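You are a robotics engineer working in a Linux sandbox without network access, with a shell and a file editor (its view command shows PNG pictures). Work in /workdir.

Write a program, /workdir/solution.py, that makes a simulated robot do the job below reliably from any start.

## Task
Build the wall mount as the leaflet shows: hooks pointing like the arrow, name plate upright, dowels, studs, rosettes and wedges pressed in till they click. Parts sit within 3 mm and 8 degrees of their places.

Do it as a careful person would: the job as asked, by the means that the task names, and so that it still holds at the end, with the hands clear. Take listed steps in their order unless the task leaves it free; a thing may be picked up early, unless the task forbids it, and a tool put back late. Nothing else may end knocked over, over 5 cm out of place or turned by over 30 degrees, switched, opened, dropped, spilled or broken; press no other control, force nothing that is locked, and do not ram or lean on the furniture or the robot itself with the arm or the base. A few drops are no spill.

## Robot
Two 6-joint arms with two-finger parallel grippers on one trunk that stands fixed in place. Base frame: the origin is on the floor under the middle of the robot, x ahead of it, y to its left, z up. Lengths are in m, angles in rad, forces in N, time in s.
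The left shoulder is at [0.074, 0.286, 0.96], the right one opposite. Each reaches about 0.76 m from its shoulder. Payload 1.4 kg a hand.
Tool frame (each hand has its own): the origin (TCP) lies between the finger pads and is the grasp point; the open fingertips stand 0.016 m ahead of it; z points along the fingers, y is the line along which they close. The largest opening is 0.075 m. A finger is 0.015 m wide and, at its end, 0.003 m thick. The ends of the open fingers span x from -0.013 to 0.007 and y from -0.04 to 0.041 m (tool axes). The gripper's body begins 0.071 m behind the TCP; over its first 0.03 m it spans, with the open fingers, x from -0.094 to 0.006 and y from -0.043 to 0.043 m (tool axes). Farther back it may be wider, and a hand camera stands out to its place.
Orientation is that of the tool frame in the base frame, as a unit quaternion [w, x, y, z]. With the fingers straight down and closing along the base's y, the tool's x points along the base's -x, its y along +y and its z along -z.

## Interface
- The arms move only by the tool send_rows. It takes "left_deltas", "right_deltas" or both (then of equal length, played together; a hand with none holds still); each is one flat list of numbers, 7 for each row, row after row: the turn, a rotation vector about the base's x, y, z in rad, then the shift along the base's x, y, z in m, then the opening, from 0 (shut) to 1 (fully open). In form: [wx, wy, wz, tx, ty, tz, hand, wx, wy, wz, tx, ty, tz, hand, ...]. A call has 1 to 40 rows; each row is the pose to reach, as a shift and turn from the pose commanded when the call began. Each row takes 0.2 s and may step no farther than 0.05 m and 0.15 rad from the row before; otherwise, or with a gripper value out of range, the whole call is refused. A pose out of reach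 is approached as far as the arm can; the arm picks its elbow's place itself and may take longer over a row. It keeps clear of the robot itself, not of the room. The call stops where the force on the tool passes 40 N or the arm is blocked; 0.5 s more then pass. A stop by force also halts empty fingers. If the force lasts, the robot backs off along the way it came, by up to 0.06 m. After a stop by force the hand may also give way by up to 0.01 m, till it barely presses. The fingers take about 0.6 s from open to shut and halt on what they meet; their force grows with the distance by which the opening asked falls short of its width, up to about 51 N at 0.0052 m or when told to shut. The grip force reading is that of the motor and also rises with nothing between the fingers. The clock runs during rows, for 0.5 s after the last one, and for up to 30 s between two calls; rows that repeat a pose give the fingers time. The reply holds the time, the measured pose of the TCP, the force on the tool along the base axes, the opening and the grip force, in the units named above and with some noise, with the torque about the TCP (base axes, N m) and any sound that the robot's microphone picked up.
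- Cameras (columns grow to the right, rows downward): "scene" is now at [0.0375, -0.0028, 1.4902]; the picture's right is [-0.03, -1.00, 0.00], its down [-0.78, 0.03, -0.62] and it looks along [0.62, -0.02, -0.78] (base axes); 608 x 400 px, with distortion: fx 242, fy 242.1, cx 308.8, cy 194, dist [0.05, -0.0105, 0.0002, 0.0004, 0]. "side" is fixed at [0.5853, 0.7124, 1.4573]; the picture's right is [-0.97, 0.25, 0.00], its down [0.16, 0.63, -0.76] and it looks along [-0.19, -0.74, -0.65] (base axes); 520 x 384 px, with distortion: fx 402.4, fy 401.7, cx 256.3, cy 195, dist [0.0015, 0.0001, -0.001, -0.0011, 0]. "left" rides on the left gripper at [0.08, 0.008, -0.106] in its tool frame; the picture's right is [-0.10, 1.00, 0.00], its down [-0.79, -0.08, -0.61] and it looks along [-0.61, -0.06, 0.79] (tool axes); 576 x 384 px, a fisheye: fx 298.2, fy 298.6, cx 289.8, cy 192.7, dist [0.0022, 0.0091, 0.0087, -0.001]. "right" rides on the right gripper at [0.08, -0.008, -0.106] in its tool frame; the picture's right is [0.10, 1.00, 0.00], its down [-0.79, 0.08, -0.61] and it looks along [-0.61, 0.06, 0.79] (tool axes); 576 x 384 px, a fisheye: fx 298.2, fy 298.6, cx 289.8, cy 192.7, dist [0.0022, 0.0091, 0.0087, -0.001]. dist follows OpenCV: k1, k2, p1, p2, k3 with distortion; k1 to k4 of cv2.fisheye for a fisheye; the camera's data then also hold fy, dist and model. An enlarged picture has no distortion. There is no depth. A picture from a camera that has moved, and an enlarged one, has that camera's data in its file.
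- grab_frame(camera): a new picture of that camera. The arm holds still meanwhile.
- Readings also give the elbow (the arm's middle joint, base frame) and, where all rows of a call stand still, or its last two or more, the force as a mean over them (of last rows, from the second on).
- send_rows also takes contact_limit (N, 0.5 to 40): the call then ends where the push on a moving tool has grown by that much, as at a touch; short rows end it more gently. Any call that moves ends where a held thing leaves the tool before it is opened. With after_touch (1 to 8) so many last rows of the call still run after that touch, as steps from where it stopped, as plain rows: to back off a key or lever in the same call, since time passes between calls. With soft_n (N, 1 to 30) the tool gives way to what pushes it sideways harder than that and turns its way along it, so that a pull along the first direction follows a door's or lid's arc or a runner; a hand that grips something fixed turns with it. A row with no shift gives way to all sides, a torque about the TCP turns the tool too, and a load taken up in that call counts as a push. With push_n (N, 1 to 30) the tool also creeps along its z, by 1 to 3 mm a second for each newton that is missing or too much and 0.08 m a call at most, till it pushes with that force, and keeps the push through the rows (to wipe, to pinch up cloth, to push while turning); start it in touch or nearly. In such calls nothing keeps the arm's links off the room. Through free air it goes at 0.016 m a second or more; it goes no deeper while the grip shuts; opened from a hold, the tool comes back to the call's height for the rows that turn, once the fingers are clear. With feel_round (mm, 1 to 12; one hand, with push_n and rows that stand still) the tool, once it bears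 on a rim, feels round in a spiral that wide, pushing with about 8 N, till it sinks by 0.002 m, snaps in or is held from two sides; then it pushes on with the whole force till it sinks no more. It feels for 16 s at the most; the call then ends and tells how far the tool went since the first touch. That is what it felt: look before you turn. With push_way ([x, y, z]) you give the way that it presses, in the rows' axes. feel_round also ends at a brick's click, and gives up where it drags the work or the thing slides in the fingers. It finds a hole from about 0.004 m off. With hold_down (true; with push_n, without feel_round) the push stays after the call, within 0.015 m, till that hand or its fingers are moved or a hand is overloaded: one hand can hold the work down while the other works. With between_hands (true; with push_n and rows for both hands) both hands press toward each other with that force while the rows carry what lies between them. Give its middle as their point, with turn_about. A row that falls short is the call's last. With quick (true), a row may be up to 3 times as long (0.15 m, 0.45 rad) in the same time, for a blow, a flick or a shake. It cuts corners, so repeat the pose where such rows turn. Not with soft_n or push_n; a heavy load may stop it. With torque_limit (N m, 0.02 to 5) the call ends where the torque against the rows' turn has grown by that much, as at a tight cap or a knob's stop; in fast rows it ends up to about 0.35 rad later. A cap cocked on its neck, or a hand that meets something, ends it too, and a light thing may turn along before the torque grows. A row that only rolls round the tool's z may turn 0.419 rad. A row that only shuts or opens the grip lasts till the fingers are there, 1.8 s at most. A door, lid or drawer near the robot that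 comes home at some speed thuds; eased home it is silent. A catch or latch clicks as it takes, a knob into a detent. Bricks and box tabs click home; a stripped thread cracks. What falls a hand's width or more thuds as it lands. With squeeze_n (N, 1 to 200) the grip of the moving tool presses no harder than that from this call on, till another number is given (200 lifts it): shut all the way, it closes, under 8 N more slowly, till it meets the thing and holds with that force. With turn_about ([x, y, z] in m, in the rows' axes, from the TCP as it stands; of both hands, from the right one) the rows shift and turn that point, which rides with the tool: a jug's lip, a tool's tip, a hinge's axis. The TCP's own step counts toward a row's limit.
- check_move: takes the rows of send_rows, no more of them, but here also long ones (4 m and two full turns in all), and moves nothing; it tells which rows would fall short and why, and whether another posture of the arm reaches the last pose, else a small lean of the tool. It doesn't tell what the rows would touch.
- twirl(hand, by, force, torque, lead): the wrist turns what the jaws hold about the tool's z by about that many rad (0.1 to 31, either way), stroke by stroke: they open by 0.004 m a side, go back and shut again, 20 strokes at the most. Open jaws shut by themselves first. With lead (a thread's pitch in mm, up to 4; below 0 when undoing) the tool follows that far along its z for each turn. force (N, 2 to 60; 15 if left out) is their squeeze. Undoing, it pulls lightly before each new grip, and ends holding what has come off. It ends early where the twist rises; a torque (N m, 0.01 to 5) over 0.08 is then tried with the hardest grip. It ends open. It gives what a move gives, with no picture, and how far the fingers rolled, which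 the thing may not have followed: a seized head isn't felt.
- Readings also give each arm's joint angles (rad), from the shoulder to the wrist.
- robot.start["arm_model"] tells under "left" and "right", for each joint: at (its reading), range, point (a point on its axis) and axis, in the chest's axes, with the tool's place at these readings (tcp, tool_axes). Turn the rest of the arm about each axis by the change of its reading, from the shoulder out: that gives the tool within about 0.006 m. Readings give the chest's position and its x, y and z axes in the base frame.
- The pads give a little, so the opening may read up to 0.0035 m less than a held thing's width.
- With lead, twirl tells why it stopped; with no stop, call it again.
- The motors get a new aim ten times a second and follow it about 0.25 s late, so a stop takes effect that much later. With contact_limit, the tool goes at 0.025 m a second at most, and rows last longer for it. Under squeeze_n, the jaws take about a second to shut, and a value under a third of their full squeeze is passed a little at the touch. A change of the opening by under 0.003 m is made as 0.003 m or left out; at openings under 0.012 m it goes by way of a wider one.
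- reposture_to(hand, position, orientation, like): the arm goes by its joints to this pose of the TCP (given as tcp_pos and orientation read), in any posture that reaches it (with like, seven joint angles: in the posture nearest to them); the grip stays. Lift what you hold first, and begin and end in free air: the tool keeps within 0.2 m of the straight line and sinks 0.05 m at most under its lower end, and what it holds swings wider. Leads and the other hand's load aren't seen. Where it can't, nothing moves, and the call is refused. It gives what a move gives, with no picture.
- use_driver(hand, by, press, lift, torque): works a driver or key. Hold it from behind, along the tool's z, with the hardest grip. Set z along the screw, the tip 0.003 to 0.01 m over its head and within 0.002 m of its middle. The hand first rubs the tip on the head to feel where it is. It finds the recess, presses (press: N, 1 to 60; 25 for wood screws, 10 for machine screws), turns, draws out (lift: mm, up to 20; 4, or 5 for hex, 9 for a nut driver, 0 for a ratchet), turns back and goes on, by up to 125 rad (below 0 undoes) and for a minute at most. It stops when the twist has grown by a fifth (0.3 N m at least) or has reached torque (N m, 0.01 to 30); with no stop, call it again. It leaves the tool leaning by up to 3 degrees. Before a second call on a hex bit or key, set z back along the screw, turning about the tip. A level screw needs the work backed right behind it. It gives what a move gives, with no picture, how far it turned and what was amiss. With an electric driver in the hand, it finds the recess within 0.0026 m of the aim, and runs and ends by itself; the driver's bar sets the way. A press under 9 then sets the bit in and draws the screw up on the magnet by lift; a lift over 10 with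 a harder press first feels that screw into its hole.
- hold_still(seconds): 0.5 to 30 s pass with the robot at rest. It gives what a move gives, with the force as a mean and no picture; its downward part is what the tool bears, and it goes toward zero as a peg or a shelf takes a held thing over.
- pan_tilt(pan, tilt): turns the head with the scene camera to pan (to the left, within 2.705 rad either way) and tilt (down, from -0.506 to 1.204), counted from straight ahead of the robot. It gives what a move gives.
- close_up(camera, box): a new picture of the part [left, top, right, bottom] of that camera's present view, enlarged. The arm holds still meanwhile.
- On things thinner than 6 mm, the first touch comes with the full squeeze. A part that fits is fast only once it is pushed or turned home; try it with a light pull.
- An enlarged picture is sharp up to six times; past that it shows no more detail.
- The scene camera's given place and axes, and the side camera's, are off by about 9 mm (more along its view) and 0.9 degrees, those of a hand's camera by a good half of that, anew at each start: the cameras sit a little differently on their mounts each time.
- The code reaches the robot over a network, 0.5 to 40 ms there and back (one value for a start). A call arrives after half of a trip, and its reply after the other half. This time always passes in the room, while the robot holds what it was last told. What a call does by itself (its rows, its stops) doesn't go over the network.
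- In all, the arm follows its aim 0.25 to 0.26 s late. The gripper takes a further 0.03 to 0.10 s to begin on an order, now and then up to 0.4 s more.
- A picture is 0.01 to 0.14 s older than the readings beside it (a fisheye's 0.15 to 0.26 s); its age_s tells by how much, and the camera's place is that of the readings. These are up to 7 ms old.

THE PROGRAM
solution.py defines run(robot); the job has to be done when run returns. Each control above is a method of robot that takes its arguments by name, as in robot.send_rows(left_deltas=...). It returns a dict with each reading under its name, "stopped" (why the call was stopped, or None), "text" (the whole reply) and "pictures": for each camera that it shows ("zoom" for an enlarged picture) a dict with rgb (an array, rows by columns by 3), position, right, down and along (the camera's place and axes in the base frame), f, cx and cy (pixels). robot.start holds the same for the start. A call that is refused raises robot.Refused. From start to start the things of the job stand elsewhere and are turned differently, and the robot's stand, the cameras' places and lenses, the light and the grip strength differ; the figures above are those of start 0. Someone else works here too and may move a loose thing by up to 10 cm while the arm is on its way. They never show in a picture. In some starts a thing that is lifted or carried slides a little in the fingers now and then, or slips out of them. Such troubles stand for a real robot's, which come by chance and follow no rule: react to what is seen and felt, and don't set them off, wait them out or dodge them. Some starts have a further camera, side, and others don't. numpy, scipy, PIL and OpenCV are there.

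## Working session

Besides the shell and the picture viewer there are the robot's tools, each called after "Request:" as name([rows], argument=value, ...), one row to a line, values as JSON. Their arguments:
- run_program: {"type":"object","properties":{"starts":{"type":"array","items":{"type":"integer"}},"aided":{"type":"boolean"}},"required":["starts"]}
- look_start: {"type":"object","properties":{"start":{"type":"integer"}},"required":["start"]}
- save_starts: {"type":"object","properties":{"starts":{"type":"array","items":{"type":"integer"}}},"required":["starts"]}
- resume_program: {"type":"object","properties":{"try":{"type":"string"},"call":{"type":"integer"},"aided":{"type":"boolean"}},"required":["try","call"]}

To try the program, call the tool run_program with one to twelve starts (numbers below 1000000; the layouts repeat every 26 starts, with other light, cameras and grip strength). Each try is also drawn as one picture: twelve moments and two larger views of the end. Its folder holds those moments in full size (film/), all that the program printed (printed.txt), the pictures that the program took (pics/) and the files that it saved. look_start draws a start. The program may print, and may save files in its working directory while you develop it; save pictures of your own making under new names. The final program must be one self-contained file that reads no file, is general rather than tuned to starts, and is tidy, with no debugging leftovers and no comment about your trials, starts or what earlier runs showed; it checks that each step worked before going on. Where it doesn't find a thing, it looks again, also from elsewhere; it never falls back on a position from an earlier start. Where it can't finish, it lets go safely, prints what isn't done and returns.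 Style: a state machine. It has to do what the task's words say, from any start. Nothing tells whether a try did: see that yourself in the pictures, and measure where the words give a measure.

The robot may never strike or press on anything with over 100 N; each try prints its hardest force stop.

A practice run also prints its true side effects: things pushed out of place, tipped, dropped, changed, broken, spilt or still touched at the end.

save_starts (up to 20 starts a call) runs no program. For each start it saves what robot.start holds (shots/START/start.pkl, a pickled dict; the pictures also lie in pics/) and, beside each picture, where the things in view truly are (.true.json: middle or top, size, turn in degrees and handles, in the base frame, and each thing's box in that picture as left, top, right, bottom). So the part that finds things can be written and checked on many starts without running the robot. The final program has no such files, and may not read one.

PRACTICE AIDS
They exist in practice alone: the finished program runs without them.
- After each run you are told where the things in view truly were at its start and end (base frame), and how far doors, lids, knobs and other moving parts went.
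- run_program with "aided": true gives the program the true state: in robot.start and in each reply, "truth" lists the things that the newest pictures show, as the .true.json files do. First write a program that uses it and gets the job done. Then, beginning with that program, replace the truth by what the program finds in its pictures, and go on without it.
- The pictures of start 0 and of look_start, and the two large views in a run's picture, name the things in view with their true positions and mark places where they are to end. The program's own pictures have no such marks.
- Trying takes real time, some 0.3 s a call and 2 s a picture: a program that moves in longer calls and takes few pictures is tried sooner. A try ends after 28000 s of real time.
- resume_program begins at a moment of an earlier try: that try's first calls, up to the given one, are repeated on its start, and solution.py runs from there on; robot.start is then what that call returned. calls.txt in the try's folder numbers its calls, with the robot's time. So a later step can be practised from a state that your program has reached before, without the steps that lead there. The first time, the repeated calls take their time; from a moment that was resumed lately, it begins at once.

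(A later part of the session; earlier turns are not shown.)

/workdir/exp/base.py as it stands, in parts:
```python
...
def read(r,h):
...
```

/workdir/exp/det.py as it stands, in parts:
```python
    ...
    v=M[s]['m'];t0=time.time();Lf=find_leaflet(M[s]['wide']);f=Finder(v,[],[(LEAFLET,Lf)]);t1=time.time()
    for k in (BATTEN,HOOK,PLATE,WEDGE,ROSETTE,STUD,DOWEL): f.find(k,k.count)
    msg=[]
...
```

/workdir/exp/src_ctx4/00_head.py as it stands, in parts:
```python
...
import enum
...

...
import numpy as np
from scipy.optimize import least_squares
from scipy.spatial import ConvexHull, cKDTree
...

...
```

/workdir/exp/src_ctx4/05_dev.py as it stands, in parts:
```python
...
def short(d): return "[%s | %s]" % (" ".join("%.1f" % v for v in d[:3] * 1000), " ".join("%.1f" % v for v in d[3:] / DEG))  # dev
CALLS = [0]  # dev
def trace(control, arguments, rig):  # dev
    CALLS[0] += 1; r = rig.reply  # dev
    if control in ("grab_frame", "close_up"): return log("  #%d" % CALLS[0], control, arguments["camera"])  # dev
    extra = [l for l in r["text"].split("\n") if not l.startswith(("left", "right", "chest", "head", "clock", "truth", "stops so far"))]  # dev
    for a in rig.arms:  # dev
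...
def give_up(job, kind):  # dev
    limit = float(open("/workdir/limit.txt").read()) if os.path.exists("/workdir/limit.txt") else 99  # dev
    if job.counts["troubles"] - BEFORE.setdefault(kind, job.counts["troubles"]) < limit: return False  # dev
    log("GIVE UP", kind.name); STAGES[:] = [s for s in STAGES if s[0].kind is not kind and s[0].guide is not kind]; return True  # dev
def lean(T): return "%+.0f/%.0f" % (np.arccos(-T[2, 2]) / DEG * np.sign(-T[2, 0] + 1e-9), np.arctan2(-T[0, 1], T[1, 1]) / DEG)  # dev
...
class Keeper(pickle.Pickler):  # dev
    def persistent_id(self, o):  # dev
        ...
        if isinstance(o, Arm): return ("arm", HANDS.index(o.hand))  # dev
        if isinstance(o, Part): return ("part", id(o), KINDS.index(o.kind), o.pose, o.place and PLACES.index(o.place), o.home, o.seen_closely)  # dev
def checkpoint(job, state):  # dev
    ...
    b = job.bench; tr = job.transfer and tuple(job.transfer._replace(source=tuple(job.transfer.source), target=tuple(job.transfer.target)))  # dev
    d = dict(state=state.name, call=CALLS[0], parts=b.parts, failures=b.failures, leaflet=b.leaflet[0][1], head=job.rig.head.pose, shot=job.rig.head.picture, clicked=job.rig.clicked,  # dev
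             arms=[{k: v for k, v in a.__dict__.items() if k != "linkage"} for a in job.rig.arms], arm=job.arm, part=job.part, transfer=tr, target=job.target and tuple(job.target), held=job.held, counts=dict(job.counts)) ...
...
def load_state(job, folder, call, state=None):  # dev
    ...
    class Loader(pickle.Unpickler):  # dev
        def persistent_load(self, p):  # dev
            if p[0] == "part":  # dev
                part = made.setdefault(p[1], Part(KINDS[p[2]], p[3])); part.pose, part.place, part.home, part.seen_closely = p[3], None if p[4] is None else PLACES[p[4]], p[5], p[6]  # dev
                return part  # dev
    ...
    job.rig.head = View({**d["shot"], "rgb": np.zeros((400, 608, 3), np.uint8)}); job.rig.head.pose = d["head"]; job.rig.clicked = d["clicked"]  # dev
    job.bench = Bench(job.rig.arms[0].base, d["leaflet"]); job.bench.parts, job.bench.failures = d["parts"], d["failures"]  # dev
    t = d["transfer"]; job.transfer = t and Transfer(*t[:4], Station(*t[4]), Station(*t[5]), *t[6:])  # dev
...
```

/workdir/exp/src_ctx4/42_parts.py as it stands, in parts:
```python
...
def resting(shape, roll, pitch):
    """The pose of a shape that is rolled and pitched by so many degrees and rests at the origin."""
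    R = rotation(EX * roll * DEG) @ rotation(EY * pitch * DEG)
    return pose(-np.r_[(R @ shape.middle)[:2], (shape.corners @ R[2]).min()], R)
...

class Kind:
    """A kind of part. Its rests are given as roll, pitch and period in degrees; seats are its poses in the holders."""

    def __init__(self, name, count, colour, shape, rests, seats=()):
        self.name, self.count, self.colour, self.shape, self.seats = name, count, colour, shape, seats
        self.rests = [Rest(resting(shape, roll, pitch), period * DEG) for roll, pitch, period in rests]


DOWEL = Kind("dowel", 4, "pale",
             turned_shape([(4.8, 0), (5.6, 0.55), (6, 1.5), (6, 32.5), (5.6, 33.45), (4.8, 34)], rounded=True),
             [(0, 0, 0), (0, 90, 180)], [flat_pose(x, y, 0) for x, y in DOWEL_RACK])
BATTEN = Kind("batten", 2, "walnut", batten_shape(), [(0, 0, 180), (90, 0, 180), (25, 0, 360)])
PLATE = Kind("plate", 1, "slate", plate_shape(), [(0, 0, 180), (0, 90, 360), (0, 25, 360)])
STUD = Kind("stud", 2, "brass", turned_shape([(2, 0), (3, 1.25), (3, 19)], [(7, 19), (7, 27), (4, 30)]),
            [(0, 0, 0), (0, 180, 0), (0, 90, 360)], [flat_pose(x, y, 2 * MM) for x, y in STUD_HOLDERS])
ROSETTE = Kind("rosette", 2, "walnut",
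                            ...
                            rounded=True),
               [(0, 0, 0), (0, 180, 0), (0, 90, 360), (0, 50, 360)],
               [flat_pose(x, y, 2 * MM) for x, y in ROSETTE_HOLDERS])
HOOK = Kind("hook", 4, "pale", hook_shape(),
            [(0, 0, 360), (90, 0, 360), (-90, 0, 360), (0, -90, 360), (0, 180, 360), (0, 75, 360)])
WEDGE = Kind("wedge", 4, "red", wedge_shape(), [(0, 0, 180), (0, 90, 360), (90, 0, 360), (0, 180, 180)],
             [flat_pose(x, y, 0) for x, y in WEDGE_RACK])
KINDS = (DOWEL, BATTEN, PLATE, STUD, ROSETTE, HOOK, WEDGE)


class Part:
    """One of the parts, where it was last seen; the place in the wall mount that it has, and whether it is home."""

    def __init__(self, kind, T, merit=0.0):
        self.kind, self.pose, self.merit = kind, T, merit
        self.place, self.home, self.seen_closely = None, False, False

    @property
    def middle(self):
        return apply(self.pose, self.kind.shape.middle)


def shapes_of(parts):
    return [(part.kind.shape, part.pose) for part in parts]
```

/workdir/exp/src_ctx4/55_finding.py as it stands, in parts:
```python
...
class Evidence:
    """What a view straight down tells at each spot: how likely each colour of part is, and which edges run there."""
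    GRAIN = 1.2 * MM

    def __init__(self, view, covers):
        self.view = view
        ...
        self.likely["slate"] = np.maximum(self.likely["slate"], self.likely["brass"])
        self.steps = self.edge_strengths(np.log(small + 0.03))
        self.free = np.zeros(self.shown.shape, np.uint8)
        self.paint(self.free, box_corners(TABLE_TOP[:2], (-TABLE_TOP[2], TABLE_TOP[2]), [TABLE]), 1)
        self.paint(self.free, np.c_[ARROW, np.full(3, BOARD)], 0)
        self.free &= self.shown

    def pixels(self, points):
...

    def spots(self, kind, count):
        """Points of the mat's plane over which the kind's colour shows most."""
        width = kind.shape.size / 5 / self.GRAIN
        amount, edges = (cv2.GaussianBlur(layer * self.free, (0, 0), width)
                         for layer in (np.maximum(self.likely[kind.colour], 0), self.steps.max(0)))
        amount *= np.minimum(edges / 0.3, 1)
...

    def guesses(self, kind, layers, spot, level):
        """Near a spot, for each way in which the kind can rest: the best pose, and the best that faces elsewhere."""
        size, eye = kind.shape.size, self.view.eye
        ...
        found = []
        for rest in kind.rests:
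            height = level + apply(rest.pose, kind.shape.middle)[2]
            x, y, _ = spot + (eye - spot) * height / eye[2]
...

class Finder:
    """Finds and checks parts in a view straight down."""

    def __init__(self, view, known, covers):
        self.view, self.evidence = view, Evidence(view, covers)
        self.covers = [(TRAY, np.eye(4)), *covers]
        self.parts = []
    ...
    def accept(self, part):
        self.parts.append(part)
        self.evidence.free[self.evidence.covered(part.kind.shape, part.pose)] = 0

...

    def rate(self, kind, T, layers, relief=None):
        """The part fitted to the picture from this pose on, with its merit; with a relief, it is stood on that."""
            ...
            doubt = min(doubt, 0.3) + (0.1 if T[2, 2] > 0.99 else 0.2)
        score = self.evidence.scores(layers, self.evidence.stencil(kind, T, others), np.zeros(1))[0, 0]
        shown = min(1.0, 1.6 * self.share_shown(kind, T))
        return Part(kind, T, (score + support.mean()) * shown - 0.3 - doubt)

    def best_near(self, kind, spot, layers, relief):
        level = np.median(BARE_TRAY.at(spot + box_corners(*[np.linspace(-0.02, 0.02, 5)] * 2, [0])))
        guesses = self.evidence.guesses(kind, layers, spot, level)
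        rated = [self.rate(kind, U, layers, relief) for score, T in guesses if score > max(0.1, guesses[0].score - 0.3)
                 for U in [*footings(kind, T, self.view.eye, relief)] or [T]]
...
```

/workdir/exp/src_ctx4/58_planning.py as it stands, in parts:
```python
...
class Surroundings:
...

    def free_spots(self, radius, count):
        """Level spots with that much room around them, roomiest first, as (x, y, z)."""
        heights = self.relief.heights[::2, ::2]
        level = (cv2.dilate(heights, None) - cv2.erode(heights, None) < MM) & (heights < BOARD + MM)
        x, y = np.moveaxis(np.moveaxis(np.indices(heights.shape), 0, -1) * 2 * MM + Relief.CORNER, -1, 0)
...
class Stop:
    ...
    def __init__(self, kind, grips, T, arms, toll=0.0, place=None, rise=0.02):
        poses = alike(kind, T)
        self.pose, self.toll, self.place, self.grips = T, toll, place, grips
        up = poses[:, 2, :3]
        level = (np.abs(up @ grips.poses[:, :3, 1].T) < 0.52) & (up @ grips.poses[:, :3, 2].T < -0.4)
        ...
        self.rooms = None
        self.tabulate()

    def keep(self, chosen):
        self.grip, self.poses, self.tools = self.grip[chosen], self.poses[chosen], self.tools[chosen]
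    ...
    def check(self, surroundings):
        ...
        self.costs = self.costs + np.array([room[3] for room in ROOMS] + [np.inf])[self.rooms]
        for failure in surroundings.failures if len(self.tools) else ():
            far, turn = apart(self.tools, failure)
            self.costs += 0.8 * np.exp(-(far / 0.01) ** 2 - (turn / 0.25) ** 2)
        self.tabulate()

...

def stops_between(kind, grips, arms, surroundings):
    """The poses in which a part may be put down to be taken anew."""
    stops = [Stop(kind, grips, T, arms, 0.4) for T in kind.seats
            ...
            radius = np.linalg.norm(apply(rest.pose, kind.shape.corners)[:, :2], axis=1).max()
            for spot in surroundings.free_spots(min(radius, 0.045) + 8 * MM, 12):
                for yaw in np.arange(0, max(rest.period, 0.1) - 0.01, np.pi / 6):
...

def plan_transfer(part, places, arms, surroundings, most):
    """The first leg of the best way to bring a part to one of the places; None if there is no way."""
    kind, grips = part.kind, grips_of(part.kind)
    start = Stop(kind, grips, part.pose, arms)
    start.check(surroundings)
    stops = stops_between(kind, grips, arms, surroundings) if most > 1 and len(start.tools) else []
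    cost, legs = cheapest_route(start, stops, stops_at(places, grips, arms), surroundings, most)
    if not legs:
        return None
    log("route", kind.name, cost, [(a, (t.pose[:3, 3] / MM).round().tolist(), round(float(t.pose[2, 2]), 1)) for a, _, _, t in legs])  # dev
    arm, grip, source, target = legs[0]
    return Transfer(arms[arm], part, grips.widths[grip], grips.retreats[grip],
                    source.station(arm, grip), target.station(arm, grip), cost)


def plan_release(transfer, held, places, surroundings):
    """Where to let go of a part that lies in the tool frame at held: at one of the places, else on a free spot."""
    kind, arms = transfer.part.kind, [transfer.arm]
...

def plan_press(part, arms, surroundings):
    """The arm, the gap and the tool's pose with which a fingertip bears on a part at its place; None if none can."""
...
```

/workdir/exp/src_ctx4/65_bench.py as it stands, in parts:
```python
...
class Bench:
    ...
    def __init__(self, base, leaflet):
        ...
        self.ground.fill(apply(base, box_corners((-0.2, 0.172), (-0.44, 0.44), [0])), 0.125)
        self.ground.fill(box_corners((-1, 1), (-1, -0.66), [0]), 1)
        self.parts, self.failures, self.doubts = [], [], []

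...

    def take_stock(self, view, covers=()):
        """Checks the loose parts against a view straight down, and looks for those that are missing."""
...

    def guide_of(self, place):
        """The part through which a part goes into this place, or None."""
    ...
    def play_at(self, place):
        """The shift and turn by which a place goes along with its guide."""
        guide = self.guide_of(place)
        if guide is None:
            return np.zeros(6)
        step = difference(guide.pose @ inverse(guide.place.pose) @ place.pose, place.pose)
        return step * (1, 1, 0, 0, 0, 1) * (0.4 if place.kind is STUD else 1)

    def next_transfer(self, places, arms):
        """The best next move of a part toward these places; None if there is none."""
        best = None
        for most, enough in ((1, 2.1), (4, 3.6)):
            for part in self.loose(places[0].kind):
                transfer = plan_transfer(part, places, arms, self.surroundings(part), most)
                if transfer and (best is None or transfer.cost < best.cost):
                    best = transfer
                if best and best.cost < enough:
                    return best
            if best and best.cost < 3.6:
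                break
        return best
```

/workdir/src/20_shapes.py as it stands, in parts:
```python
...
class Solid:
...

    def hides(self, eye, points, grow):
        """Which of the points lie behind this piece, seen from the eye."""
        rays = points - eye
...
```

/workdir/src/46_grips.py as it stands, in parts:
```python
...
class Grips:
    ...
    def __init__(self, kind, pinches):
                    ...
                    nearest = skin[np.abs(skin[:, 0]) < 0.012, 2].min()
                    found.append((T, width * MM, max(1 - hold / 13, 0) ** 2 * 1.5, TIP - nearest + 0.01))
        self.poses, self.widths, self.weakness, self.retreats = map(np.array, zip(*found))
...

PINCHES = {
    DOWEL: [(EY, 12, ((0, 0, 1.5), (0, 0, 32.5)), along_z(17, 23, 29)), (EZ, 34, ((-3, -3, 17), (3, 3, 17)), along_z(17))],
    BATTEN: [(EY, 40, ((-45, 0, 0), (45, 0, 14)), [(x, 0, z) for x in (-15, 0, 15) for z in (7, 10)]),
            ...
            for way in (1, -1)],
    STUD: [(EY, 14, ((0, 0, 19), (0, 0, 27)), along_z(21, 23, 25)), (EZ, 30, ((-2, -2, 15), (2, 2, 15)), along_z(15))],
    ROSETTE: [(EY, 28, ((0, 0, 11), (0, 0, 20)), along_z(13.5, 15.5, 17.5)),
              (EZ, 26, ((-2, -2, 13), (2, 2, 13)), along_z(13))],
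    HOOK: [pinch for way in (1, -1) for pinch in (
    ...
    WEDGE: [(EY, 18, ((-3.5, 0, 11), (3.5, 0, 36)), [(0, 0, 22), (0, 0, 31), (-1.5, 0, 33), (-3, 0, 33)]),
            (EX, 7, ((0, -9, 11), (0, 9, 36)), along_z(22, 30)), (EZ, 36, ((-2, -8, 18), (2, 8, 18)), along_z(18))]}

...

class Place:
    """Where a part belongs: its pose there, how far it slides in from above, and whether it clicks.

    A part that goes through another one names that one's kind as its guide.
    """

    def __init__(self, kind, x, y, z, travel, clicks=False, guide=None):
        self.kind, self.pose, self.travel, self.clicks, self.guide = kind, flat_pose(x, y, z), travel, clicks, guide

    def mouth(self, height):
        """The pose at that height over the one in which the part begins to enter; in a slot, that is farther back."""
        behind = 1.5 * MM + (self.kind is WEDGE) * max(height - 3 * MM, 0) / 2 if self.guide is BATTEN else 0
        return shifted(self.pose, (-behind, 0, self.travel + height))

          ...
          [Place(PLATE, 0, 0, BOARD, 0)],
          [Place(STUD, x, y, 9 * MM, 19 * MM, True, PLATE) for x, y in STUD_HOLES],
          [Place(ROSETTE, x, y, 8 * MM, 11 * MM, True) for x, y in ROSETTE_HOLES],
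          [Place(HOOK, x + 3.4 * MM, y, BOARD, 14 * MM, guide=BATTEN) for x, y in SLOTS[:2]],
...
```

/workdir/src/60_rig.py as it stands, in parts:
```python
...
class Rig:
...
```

```bash
cd /workdir && cat > /tmp/e.py <<'E'
import sys; sys.path.insert(0,'/workdir'); from ed import *
# ---- grips, places
sub('46_grips.py','''along_z(21, 23, 25)), (EZ, 30, ((-2, -2, 15), (2, 2, 15)), along_z(15))],''','''along_z(21, 23, 25)), *end_on(30, 2, 2)],''')
sub('46_grips.py','''along_z(17, 23, 29)), (EZ, 34, ((-3, -3, 17), (3, 3, 17)), along_z(17))],''','''along_z(17, 23, 29)), end_on(34, 3, 3)[0]],''')
sub('46_grips.py','''along_z(13.5, 15.5, 17.5)),
              (EZ, 26, ((-2, -2, 13), (2, 2, 13)), along_z(13))],''','''along_z(13.5, 15.5, 17.5)), *end_on(26, 2, 2)],''')
sub('46_grips.py','''along_z(22, 30)), (EZ, 36, ((-2, -8, 18), (2, 8, 18)), along_z(18))]}''','''along_z(22, 30)), *end_on(36, 2, 8)]}''')
sub('46_grips.py','''PINCHES = {''','''def end_on(length, x, y):
    """The pinches that hold a part by its two ends."""
    return [(way * EZ, length, ((-x, -y, length / 2), (x, y, length / 2)), along_z(length / 2)) for way in (1, -1)]


PINCHES = {''')
sub('46_grips.py','''                    found.append((T, width * MM, max(1 - hold / 13, 0) ** 2 * 1.5, TIP - nearest + 0.01))''',
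'''                    weakness = 1.5 * max(1 - hold / 13, 0) ** 2 + 0.6 * abs(axis[2])
                    found.append((T, width * MM, weakness, TIP - nearest + 0.01))''')
sub('46_grips.py','''    A part that goes through another one names that one's kind as its guide.
    """

    def __init__(self, kind, x, y, z, travel, clicks=False, guide=None):
        self.kind, self.pose, self.travel, self.clicks, self.guide = kind, flat_pose(x, y, z), travel, clicks, guide
''','''    Its guides are the kind of part through which it goes, and then the kind along which it slides.
    """

    def __init__(self, kind, x, y, z, travel, clicks=False, guides=()):
        self.kind, self.pose, self.travel, self.clicks, self.guides = kind, flat_pose(x, y, z), travel, clicks, guides
''')
sub('46_grips.py','''        behind = 1.5 * MM + (self.kind is WEDGE) * max(height - 3 * MM, 0) / 2 if self.guide is BATTEN else 0
''','''        behind = {HOOK: 1.5 * MM, WEDGE: 0.7 * MM + max(height - 3 * MM, 0) / 2}.get(self.kind, 0)
''')
sub('46_grips.py','19 * MM, True, PLATE)','19 * MM, True, [PLATE])')
sub('46_grips.py','guide=BATTEN)','guides=[BATTEN])',0)
sub('46_grips.py','14 * MM, True, BATTEN)','14 * MM, True, [BATTEN, HOOK])')
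sub('05_dev.py','s[0].guide is not kind','kind not in s[0].guides')
sub('46_grips.py','''class Place:''','''def turned_over(kind, T):
    """The poses that may be mistaken for T from afar, since the part fills much the same box in them."""
    level = unit(T[:3, np.abs(T[2, :3]).argmin()] * (1, 1, 0))
    axes = [EZ, level, np.cross(EZ, level)] if kind in (STUD, ROSETTE, HOOK, WEDGE) else []
    return [nudged(T, np.r_[0, 0, 0, axis * np.pi], apply(T, kind.shape.middle)) for axis in axes]


class Place:''')
# ---- parts
fn('42_parts.py','Kind','''class Kind:
    """A kind of part, with the ways in which it rests on a level ground or leans on something, and its seats in the holders.

    Rests and leans are given as roll, pitch and period in degrees.
    """

    def __init__(self, name, count, colour, shape, rests, leans, seats=()):
        self.name, self.count, self.colour, self.shape, self.seats = name, count, colour, shape, seats
        self.rests, self.leans = ([Rest(resting(shape, roll, pitch), period * DEG) for roll, pitch, period in ways]
                                  for ways in (rests, [(*lean, 360) for lean in leans]))
''')
sub('42_parts.py','''R = rotation(EX * roll * DEG) @ rotation(EY * pitch * DEG)''','''R = rotation(EX * roll * DEG) @ rotation(EY * pitch * DEG)''')
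sub('42_parts.py','''[(0, 0, 0), (0, 90, 180)], [flat''','''[(0, 0, 0), (0, 90, 180)], [(0, 25), (0, 48), (0, 70)], [flat''')
sub('42_parts.py','''[(0, 0, 180), (90, 0, 180), (25, 0, 360)])''','''[(0, 0, 180), (90, 0, 180), (25, 0, 360)], [(0, 8), (15, 8), (-15, 8)])''')
sub('42_parts.py','''[(0, 0, 180), (0, 90, 360), (0, 25, 360)])''','''[(0, 0, 180), (0, 90, 360), (0, 25, 360)], [(12, 0), (0, 48)])''')
sub('42_parts.py','''(0, 90, 360)], [flat_pose(x, y, 2 * MM) for x, y in STUD_HOLDERS])''','''(0, 80, 360)], [(0, 30), (0, 55), (0, 110), (0, 135)],
            [flat_pose(x, y, 2 * MM) for x, y in STUD_HOLDERS])''')
sub('42_parts.py','''(0, 90, 360), (0, 50, 360)],
''','''(0, 90, 360), (0, 50, 360)], [(0, 25), (0, 125), (0, 155)],
''')
sub('42_parts.py','''(0, 180, 360), (0, 75, 360)])''','''(0, 180, 360), (0, 75, 360)],
            [(70, 0), (-70, 0), (110, 0), (-110, 0), (0, -70), (0, -110), (25, -90), (-25, -90), (65, -90), (-65, -90)])''')
sub('42_parts.py','''(0, 180, 180)],
''','''(0, 180, 180)],
             [(0, 40), (0, 65), (0, 115), (0, 140), (35, 90), (65, 0), (115, 0)],
''')
fn('42_parts.py','Part','''class Part:
    """One of the parts, where it was last seen; the place in the wall mount that it has, and whether it is home.

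    A doubtful part is to be looked at from near before the work goes on.
    """

    def __init__(self, kind, T, merit=0.0):
        self.kind, self.pose, self.merit = kind, T, merit
        self.place, self.home, self.seen_closely, self.doubtful = None, False, False, False

    @property
    def middle(self):
        return apply(self.pose, self.kind.shape.middle)

    @property
    def skin(self):
        return apply(self.pose, self.kind.shape.skin)
''')
sub('05_dev.py','o.home, o.seen_closely)','o.home, o.seen_closely, o.doubtful)')
sub('05_dev.py','p[5], p[6]  # dev','p[5], p[6]; part.doubtful = len(p) > 7 and p[7]  # dev')
sub('05_dev.py','parts=b.parts, failures=b.failures,','parts=b.parts, failures=b.failures, doubts=b.doubts, truth=TRUTH[0],')
sub('05_dev.py','job.bench.parts, job.bench.failures = d["parts"], d["failures"]','job.bench.parts, job.bench.failures, job.bench.doubts, TRUTH[0] = d["parts"], d["failures"], d.get("doubts", []), d.get("truth")')
sub('05_dev.py','''CALLS = [0]  # dev
''','''CALLS = [0]; TRUTH = [None]; FAULTS = np.random.default_rng(); DROP = [False]  # dev
def inject(rig, arm, poses):  # dev
    """Practice only: lets the part fall somewhere along a carry, as a slip would."""  # dev
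    wanted, DROP[0] = DROP[0], False  # dev
    if not wanted or not os.path.exists("/workdir/inject.txt") or FAULTS.random() > float(open("/workdir/inject.txt").read()): return False  # dev
    k = min(int(FAULTS.uniform(0.3, 0.95) * len(poses)), len(poses) - 3, 37); log("INJECT at row", k, "of", len(poses))  # dev
    steps = difference(np.array(poses[:k + 2]), arm.commanded)  # dev
    rig.call("send_rows", **{arm.hand + "_deltas": np.c_[steps[:, 3:], steps[:, :3], np.r_[np.zeros(k), [min(1, arm.gap / FULL_GAP + .15)] * 2]].ravel().tolist()})  # dev
    arm.commanded = arm.read; rig.set_gap(arm, 0); return True  # dev
''')
sub('05_dev.py','''    CALLS[0] += 1; r = rig.reply  # dev
''','''    CALLS[0] += 1; r = rig.reply  # dev
    if r.get("truth") and arguments.get("camera") == "scene" and control == "grab_frame": TRUTH[0] = r["truth"]  # dev
''')
sub('60_rig.py','''        arm.opening = arm.opening if opening is None else opening
''','''        arm.opening = arm.opening if opening is None else opening
        if inject(self, arm, poses): return "the held thing left the tool"  # dev
''')
# ---- planning
sub('58_planning.py','''    def free_spots(self, radius, count):
        """Level spots with that much room around them, roomiest first, as (x, y, z)."""''','''    def drawbacks(self, tools, points):
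        """What it costs at each tool pose that the camera doesn't see these points, or that it has failed before."""
        costs = 1 - self.relief.openness(tools[:, :3] @ CAMERA, points[::len(points) // 9 + 1])
        for failure in self.failures:
            near = np.flatnonzero(np.linalg.norm(tools[:, :3, 3] - failure[:3, 3], axis=1) < 0.03)
            if len(near):
                far, turn = apart(tools[near], failure)
                costs[near] += 1.5 * np.exp(-(far / 0.015) ** 2 - (turn / 0.3) ** 2)
        return costs

    def free_spots(self, radius, count, highest):
        """Level spots up to that height with that much room around them, roomiest first, as (x, y, z)."""''')
sub('58_planning.py','(heights < BOARD + MM)','(heights < highest + MM)')
sub('58_planning.py','''        self.pose, self.toll, self.place, self.grips = T, toll, place, grips
''','''        self.kind, self.pose, self.toll, self.place, self.grips = kind, T, toll, place, grips
''')
sub('58_planning.py','''        for failure in surroundings.failures if len(self.tools) else ():
            far, turn = apart(self.tools, failure)
            self.costs += 0.8 * np.exp(-(far / 0.01) ** 2 - (turn / 0.25) ** 2)
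        self.tabulate()''','''        self.tabulate()
        self.costs += 0.6 * surroundings.drawbacks(self.tools, apply(self.pose, self.kind.shape.skin))
        self.tabulate()''')
sub('58_planning.py','''def stops_between(kind, grips, arms, surroundings):
    """The poses in which a part may be put down to be taken anew."""''','''def stops_between(kind, grips, arms, surroundings, on_board=True):
    """The poses in which a part may be put down to be taken anew; a pale one would hardly show on the board."""
    highest = BOARD if on_board and kind.colour != "pale" else 0''')
sub('58_planning.py','min(radius, 0.045) + 8 * MM, 12)','min(radius, 0.045) + 8 * MM, 12, highest)')
fn('58_planning.py','plan_transfer','''def plan_transfer(part, places, arms, surroundings, most):
    """The first leg of the best way to bring a part to one of the places, or off the board if none are given."""
    kind, grips = part.kind, grips_of(part.kind)
    start = Stop(kind, grips, part.pose, arms)
    start.check(surroundings)
    if not len(start.tools):
        return None
    stops = stops_between(kind, grips, arms, surroundings) if most > 1 and places else []
    goals = stops_at(places, grips, arms) if places else stops_between(kind, grips, arms, surroundings, on_board=False)
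    cost, legs = cheapest_route(start, stops, goals, surroundings, most)
    if not legs:
        return None
    log("route", kind.name, cost, [(int(a), (t.pose[:3, 3] / MM).round().tolist(), round(float(t.pose[2, 2]), 1)) for a, _, _, t in legs])  # dev
    arm, grip, source, target = legs[0]
    return Transfer(arms[arm], part, grips.widths[grip], grips.retreats[grip],
                    source.station(arm, grip), target.station(arm, grip), cost)
''')
fn('58_planning.py','plan_press','''def cheapest_pose(arms, tools, costs):
    """The arm and the tool pose with the least of these costs; None if all are infinite."""
    arm, best = np.unravel_index(costs.argmin(), costs.shape)
    return (arms[arm], tools[best]) if np.isfinite(costs[arm, best]) else None


def plan_look(part, arms, surroundings):
    """The arm and the tool pose from which its camera sees a part best; None if there is none."""
    yaws, tilts, backs = box_corners(np.arange(-150, 151, 15) * DEG, np.arange(-20, 61, 10) * DEG, (0.075, 0.11, 0.15)).T
    tools = np.array([tool_pose(part.middle, yaw, tilt) @ pose((-0.015, 0, -back))
                      for yaw, tilt, back in zip(yaws, tilts, backs)])
    costs = np.array([strain(arm, tools) for arm in arms]) + tilts ** 2 + 6 * backs
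    clear = np.minimum(*map(surroundings.grown[0].clearance, (apply(tools, hand_points(FULL_GAP)), wrist_points(tools))))
    return cheapest_pose(arms, tools, np.where(clear > 0.015, costs + 2 * surroundings.drawbacks(tools, part.skin), np.inf))


def plan_touch(spot, gap, arms, surroundings, stroke=np.zeros(3)):
    """The arm and the tool pose with which a fingertip bears on a spot and can go on by the stroke; None if none can.

    With a gap, the fingers stand one behind the other along x, and the farther one bears.
    """
    tools = []
    for yaw, tilt, lean in itertools.product(np.arange(-150, 151, 15), np.arange(-30, 51, 5), np.arange(-45, 46, 5)):
        T = tool_pose((0, 0, 0), yaw * DEG, tilt * DEG) @ pose(R=rotation(EX * lean * DEG))
        if T[2, 2] < -0.6 and (not gap or abs(yaw) == 90):
            sides = gap / 2 + np.array([0, 3 * MM]) if gap else np.array([-3, 3]) * MM
            corners = apply(T, box_corners((FINGER[0, 1], FINGER_EDGE), sides * np.sign(T[0, 1] + 1e-9), [TIP]))
            lowness = np.exp((corners[:, 2].min() - corners[:, 2]) / MM)
            tools.append(shifted(T, spot - np.average(corners, 0, lowness)))
    tools = np.array(tools)
    ways = [shifted(tools, by) for by in (0, stroke / 2, stroke, EZ * 0.02)]
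    costs = np.array([np.max([strain(arm, way) for way in ways], axis=0) for arm in arms])
    costs += 2 * (1 - tools[:, 2, 2] ** 2) + 0.1 * (tools[:, 0, 0] + 1) + 0.3 * surroundings.drawbacks(tools, spot[None])
    fingers, body = finger_points(round(gap / MM), round(gap / MM)), body_points(round(gap / MM))
    tolls = np.full(len(tools), np.inf)
    for grown, (_, _, below, toll) in reversed(list(zip(surroundings.grown[:3], ROOMS))):
        clear = [np.minimum(grown.clearance(apply(way, fingers)), surroundings.grown[0].clearance(apply(way, body)))
                 for way in ways[:3 if stroke.any() else 1]]
        tolls[np.min(clear, axis=0) > below] = toll
    return cheapest_pose(arms, tools, costs + tolls)


def plan_drag(part, arms, surroundings):
    """The arm, the tool pose and the stroke with which a fingertip drags a part into the open; None if none can."""
    skin, relief = part.skin, surroundings.relief
    top = skin[(skin[:, 2] - np.linalg.norm((skin - part.middle)[:, :2], axis=1)).argmax()]
    crowding = Relief(cv2.GaussianBlur(np.maximum(relief.heights - np.float32(skin[:, 2].min()), 0), (0, 0), 25))
    strokes = [stroke for length in (0.02, 0.04) for stroke in drum(0, 0, length, [0])
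               if relief.clearance(skin + np.linspace(stroke / 8, stroke, 8)[:, None]).min() > -1.5 * MM]
    strokes.sort(key=lambda stroke: crowding.at(top + stroke) + 0.02 * np.linalg.norm((top + stroke)[:2] - (-0.12, 0)))
    for stroke in strokes[:4]:
        found = plan_touch(top, 0.0, arms, surroundings, stroke)
        if found:
            return *found, stroke
    return None
''')
E
python3 /tmp/e.py; cat > /tmp/e.py <<'E'
import sys; sys.path.insert(0,'/workdir'); from ed import *
# ---- finding
sub('55_finding.py','''    """What a view straight down tells at each spot: how likely each colour of part is, and which edges run there."""
    GRAIN = 1.2 * MM

    def __init__(self, view, covers):''','''    """What a view straight down tells at each spot: how likely each colour of part is, which edges run there, and
    whether it has changed since an earlier view from the same place."""
    GRAIN = 1.2 * MM

    def __init__(self, view, covers, earlier=None):''')
sub('55_finding.py','''        self.steps = self.edge_strengths(np.log(small + 0.03))
        self.free = np.zeros(self.shown.shape, np.uint8)
        self.paint(self.free, box_corners(TABLE_TOP[:2], (-TABLE_TOP[2], TABLE_TOP[2]), [TABLE]), 1)
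        self.paint(self.free, np.c_[ARROW, np.full(3, BOARD)], 0)
        self.free &= self.shown
''','''        self.light = np.log(small + 0.03)
        self.steps = self.edge_strengths(self.light)
        self.changed = np.zeros(self.shown.shape, np.float32) if earlier is None else self.changes(earlier)
        table, arrow = np.zeros((2, *self.shown.shape), np.uint8)
        self.paint(table, box_corners(TABLE_TOP[:2], (-TABLE_TOP[2], TABLE_TOP[2]), [TABLE]), 1)
        self.paint(arrow, np.c_[ARROW, np.full(3, BOARD)], 1)
        self.free = {kind: self.shown & (table > 0) for kind in KINDS}
        self.take_out(arrow > 0, flat=True)

    def changes(self, earlier):
        step = cv2.GaussianBlur(self.light - earlier, (0, 0), 0.8)
        drift = median_filter(step[::8, ::8], (15, 15, 1))
        step = np.linalg.norm(step - cv2.resize(drift, step.shape[1::-1]), axis=2)
        return np.tanh(step / (3 * np.median(step) + 0.03) - 1)

    def take_out(self, spots, flat):
        """Notes that a known thing shows at these spots. If it is dark and flat, a small part may yet lie on it."""
        for kind, free in self.free.items():
            if not flat or kind in (BATTEN, PLATE):
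                free &= ~spots
            elif kind.colour in ("walnut", "brass"):
                free &= ~spots | (self.changed > 0)
''')
sub('00_head.py','from scipy.optimize','from scipy.ndimage import median_filter\nfrom scipy.optimize')
sub('55_finding.py','''        amount, edges = (cv2.GaussianBlur(layer * self.free, (0, 0), width)
                         for layer in (np.maximum(self.likely[kind.colour], 0), self.steps.max(0)))''','''        amount, edges = (cv2.GaussianBlur(layer * self.free[kind], (0, 0), width)
                         for layer in (np.maximum(self.newly_likely(kind), 0), self.steps.max(0)))''')
sub('55_finding.py','''    def spots(self, kind, count):''','''    def newly_likely(self, kind):
        return np.clip(self.likely[kind.colour] + np.where(self.changed > 0, 0.9, 0.4) * self.changed, -1, 1)

    def spots(self, kind, count):''')
fn('55_finding.py','layers','''    def layers(self, kind, new=False):
        """The layers that test a stencil; a new part is expected where the view has changed."""
        likely = self.likely[kind.colour]
        inside = self.newly_likely(kind) if new else likely
        return np.concatenate([self.steps - 0.3, [inside, -np.maximum(likely, 0)]]) * self.free[kind]
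''')
sub('55_finding.py','''    def guesses(self, kind, layers, spot, level):
        """Near a spot, for each way in which the kind can rest: the best pose, and the best that faces elsewhere."""''','''    def guesses(self, kind, rests, layers, spot, level):
        """Near a spot, for each of these ways to rest: the best pose, and the best that faces elsewhere."""''')
sub('55_finding.py','        for rest in kind.rests:\n            height','        for rest in rests:\n            height')
sub('55_finding.py','''    """Finds and checks parts in a view straight down."""

    def __init__(self, view, known, covers):
        self.view, self.evidence = view, Evidence(view, covers)
''','''    """Finds and checks parts in a view straight down. The doubts are parts that a closer look did not bear out."""

    def __init__(self, view, known, covers, doubts=(), earlier=None):
        self.view, self.doubts, self.evidence = view, doubts, Evidence(view, covers, earlier)
''')
sub('55_finding.py','''        self.evidence.free[self.evidence.covered(part.kind.shape, part.pose)] = 0''','''        self.evidence.take_out(self.evidence.covered(part.kind.shape, part.pose), part.kind in (BATTEN, PLATE))''')
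sub('55_finding.py','''        score = self.evidence.scores(layers, self.evidence.stencil(kind, T, others), np.zeros(1))[0, 0]
''','''        score = self.evidence.scores(layers, self.evidence.stencil(kind, T, others), np.zeros(1))[0, 0]
        doubt += 0.2 * sum(other.kind is kind and looks_the_same(other, T) for other in self.doubts)
''')
sub('55_finding.py','''class Finder:''','''def looks_the_same(part, T):
    far, turn = apart(alike(part.kind, T), part.pose)
    return ((far < 5 * MM) & (turn < 20 * DEG)).any()


class Finder:''')
sub('55_finding.py','''    def best_near(self, kind, spot, layers, relief):''','''    def best_near(self, kind, rests, spot, layers, relief):''')
sub('55_finding.py','self.evidence.guesses(kind, layers, spot, level)','self.evidence.guesses(kind, rests, layers, spot, level)')
sub('55_finding.py','if score > max(0.1, guesses[0].score - 0.3)','if score > max(0, guesses[0].score - 0.3)')
fn('55_finding.py','find','''    def find(self, kind, count, least, hints=()):
        """Takes up to so many further parts of a kind into self.parts; it looks at the hinted points in any case."""
        relief, eye = BARE_TRAY.plus(shapes_of(self.parts)).grown(-1), self.view.eye
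        hints = [eye + (hint - eye) * eye[2] / (eye[2] - hint[2]) for hint in hints]
        tried = []
        for _ in range(count):
            layers = self.evidence.layers(kind, new=True)
            for spot in hints + self.evidence.spots(kind, count + 6):
                if any(part.merit > 0.85 for _, part in tried):
                    break
                if all(np.linalg.norm(spot - other) > kind.shape.size / 5 for other, _ in tried):
                    tried.append((spot, self.best_near(kind, kind.rests, spot, layers, relief)))
            tried.sort(key=lambda entry: -entry[1].merit)
            found = [part for _, part in tried]
            if found and found[0].merit < 0.75:
                found += [self.best_near(kind, kind.leans, spot, layers, relief) for spot, _ in tried[:2]]
            best = max(found, key=lambda part: part.merit, default=None)
            log("   ", kind.name, [round(float(p.merit), 2) for p in found])  # dev
            if best is None or best.merit < least:
                return
            self.accept(best)
            hints = []
            tried = [(spot, part) for spot, part in tried if np.linalg.norm(part.middle - best.middle) > kind.shape.size]
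''')
# ---- bench
sub('65_bench.py','''(-1, -0.66), [0]), 1)
        self.parts, self.failures, self.doubts = [], [], []''','''(-1, WALL), [0]), 1)
        self.parts, self.failures, self.doubts = [], [], []
        self.calm, self.count_when_calm = None, 0''')
fn('65_bench.py','take_stock','''    def take_stock(self, view, covers=(), hints=()):
        """Checks the loose parts against a view straight down, and looks for those that are missing.

        A view without covers is the head camera's; it is compared with the last one that showed no fewer parts.
        """
        finder = Finder(view, [part for part in self.parts if part.place], [*self.leaflet, *covers], self.doubts,
                        None if covers else self.calm)
        for part in sorted(self.loose(), key=lambda part: np.linalg.norm(part.middle - view.eye)):
            merit = finder.confirm(part)
            unchanged = not covers and part.seen_closely and finder.unchanged(part)
            if merit is None or merit > 0.3 or unchanged or covers and part.seen_closely:
                finder.accept(part)
            if merit is None or merit < 0.5: log("confirm", part.kind.name, part.middle / MM, merit, unchanged)  # dev
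        self.parts = finder.parts
        known = len(self.parts)
        for sure in (True, False):
            for kind in filter(self.missing, self.FINDING_ORDER):
                least = 0.45 if sure else min(0.1 + 0.05 * sum(part.kind is kind for part in self.doubts), 0.4)
                finder.find(kind, self.missing(kind), least, hints)
        for part in self.parts[known:]:
            part.doubtful = part.merit < 0.5 or self.calm is not None and not covers
        if not covers and len(self.parts) - sum(part.doubtful for part in self.parts) >= self.count_when_calm:
            self.calm, self.count_when_calm = finder.evidence.light, sum(not part.doubtful for part in self.parts)
        for part in self.parts[known:]: log("found", part.kind.name, part.merit, (part.middle / MM).round(1), part.pose[:3, 2].round(2), yaw_of(part.pose) / DEG)  # dev
        if len(self.parts) != known or known < 19: snap("stock", view, self.things(), 1)  # dev
''')
sub('55_finding.py','''    def rate(self, kind, T, layers, relief=None):''','''    def unchanged(self, part):
        """Whether the view shows the same as the earlier one where the part is."""
        return sample(self.evidence.changed, self.evidence.pixels(part.skin)).mean() < -0.2

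    def rate(self, kind, T, layers, relief=None):''')
fn('65_bench.py','guide_of','''    def guides_of(self, place):
        """The parts through and along which a part goes into this place."""
        placed = sorted((part for part in self.parts if part.place), key=lambda part: apart(part.pose, place.pose)[0])
        return [next(part for part in placed if part.kind is kind) for kind in place.guides]
''')
sub('65_bench.py','''        guide = self.guide_of(place)
        if guide is None:
            return np.zeros(6)
''','''        if not place.guides:
            return np.zeros(6)
        guide = self.guides_of(place)[0]
''')
fn('65_bench.py','next_transfer','''    def next_transfer(self, places, arms):
        """The best next move of a part toward these places; None if there is none. Strays on the board go first."""
        kind = places[0].kind
        strays = [part for part in self.loose() if BARE_TRAY.at(part.middle) == np.float32(BOARD)]
        for part in strays:
            transfer = plan_transfer(part, places if part.kind is kind else [], arms, self.surroundings(part), 4)
            if transfer:
                return transfer
        best = None
        for most, enough in ((1, 2.3), (4, 3.9)):
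            for part in self.loose(kind):
                transfer = plan_transfer(part, places, arms, self.surroundings(part), most)
                if transfer and (best is None or transfer.cost < best.cost):
                    best = transfer
                if best and best.cost < enough:
                    return best
            if best and best.cost < 3.9:
                break
        return best
''')
sub('65_bench.py','if BARE_TRAY.at(part.middle) == np.float32(BOARD)]','if TRAY.solids[1].covers(part.skin, 3 * MM)]')
sub('20_shapes.py','''    def hides(self, eye, points, grow):
        """Which of the points lie behind this piece''','''    def covers(self, points, inset):
        """Whether any of the points lies over or under this upright piece, that far in from its sides."""
        sides = self.planes[np.abs(self.planes[:, 2]) < 0.5]
        return (points @ sides[:, :3].T + sides[:, 3] < -inset).all(1).any()

    def hides(self, eye, points, grow):
        """Which of the points lie behind this piece''')
E
python3 /tmp/e.py; sed -i 's/f.find(k,k.count)/f.find(k,k.count,.45)/' exp/det.py; bash exp/all.sh
```

```text
0 19 1.0+6.2s d0.84 b1.14 p1.35 s0.99 r1.46 h1.13 w1.40 ['hook e=[2. 2. 0.] tilt 0/0 m1.13']
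1 19 0.9+5.3s d1.11 b0.99 p1.17 s1.15 r1.29 h1.00 w1.36 []
2 19 0.9+5.5s d1.05 b1.18 p1.25 s0.94 r1.28 h1.18 w1.31 []
3 19 1.0+5.3s d1.00 b1.16 p1.22 s0.99 r1.41 h0.88 w1.36 []
4 19 0.9+5.2s d0.88 b1.09 p1.20 s1.03 r1.23 h1.08 w1.25 []
5 19 0.9+13.4s d0.97 b1.09 p1.32 s1.16 r1.32 h0.73 w1.34 []
6 19 1.0+7.0s d0.97 b1.29 p0.93 s0.66 r1.43 h0.86 w1.41 []
7 19 0.9+6.3s d0.74 b1.08 p1.19 s0.97 r0.89 h0.86 w1.31 []
8 19 0.9+11.7s d0.77 b0.93 p1.12 s1.08 r1.35 h0.69 w1.27 []
9 19 0.9+12.0s d1.01 b1.10 p1.22 s0.84 r0.99 h0.71 w1.34 []
10 19 1.0+5.8s d0.90 b1.11 p1.26 s0.92 r1.41 h0.88 w1.23 []
11 19 1.0+5.6s d0.99 b1.08 p1.34 s1.05 r1.26 h1.06 w1.30 []
12 19 0.9+6.1s d0.98 b1.06 p1.22 s0.99 r1.04 h1.09 w1.34 []
13 19 0.9+7.0s d0.58 b1.13 p1.33 s1.11 r1.41 h0.98 w1.32 ['dowel e=[-6.  2.  0.] tilt 25/0 m0.58']
14 19 1.0+8.8s d1.01 b1.21 p0.73 s1.09 r1.41 h1.04 w1.38 []
15 19 0.9+5.6s d0.86 b1.13 p1.10 s1.15 r1.41 h1.06 w1.24 []
16 19 1.0+6.0s d0.83 b1.14 p1.07 s1.09 r1.10 h0.99 w1.36 []
17 19 0.8+10.5s d0.76 b1.15 p1.25 s0.97 r1.22 h0.82 w1.34 []
18 19 0.8+6.6s d1.07 b1.24 p1.00 s0.89 r1.13 h1.07 w1.37 []
19 19 0.9+5.2s d0.89 b1.13 p1.34 s1.15 r1.38 h1.06 w1.42 ['dowel e=[ 10.  -5. -11.] tilt 90/0 m0.89']
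```

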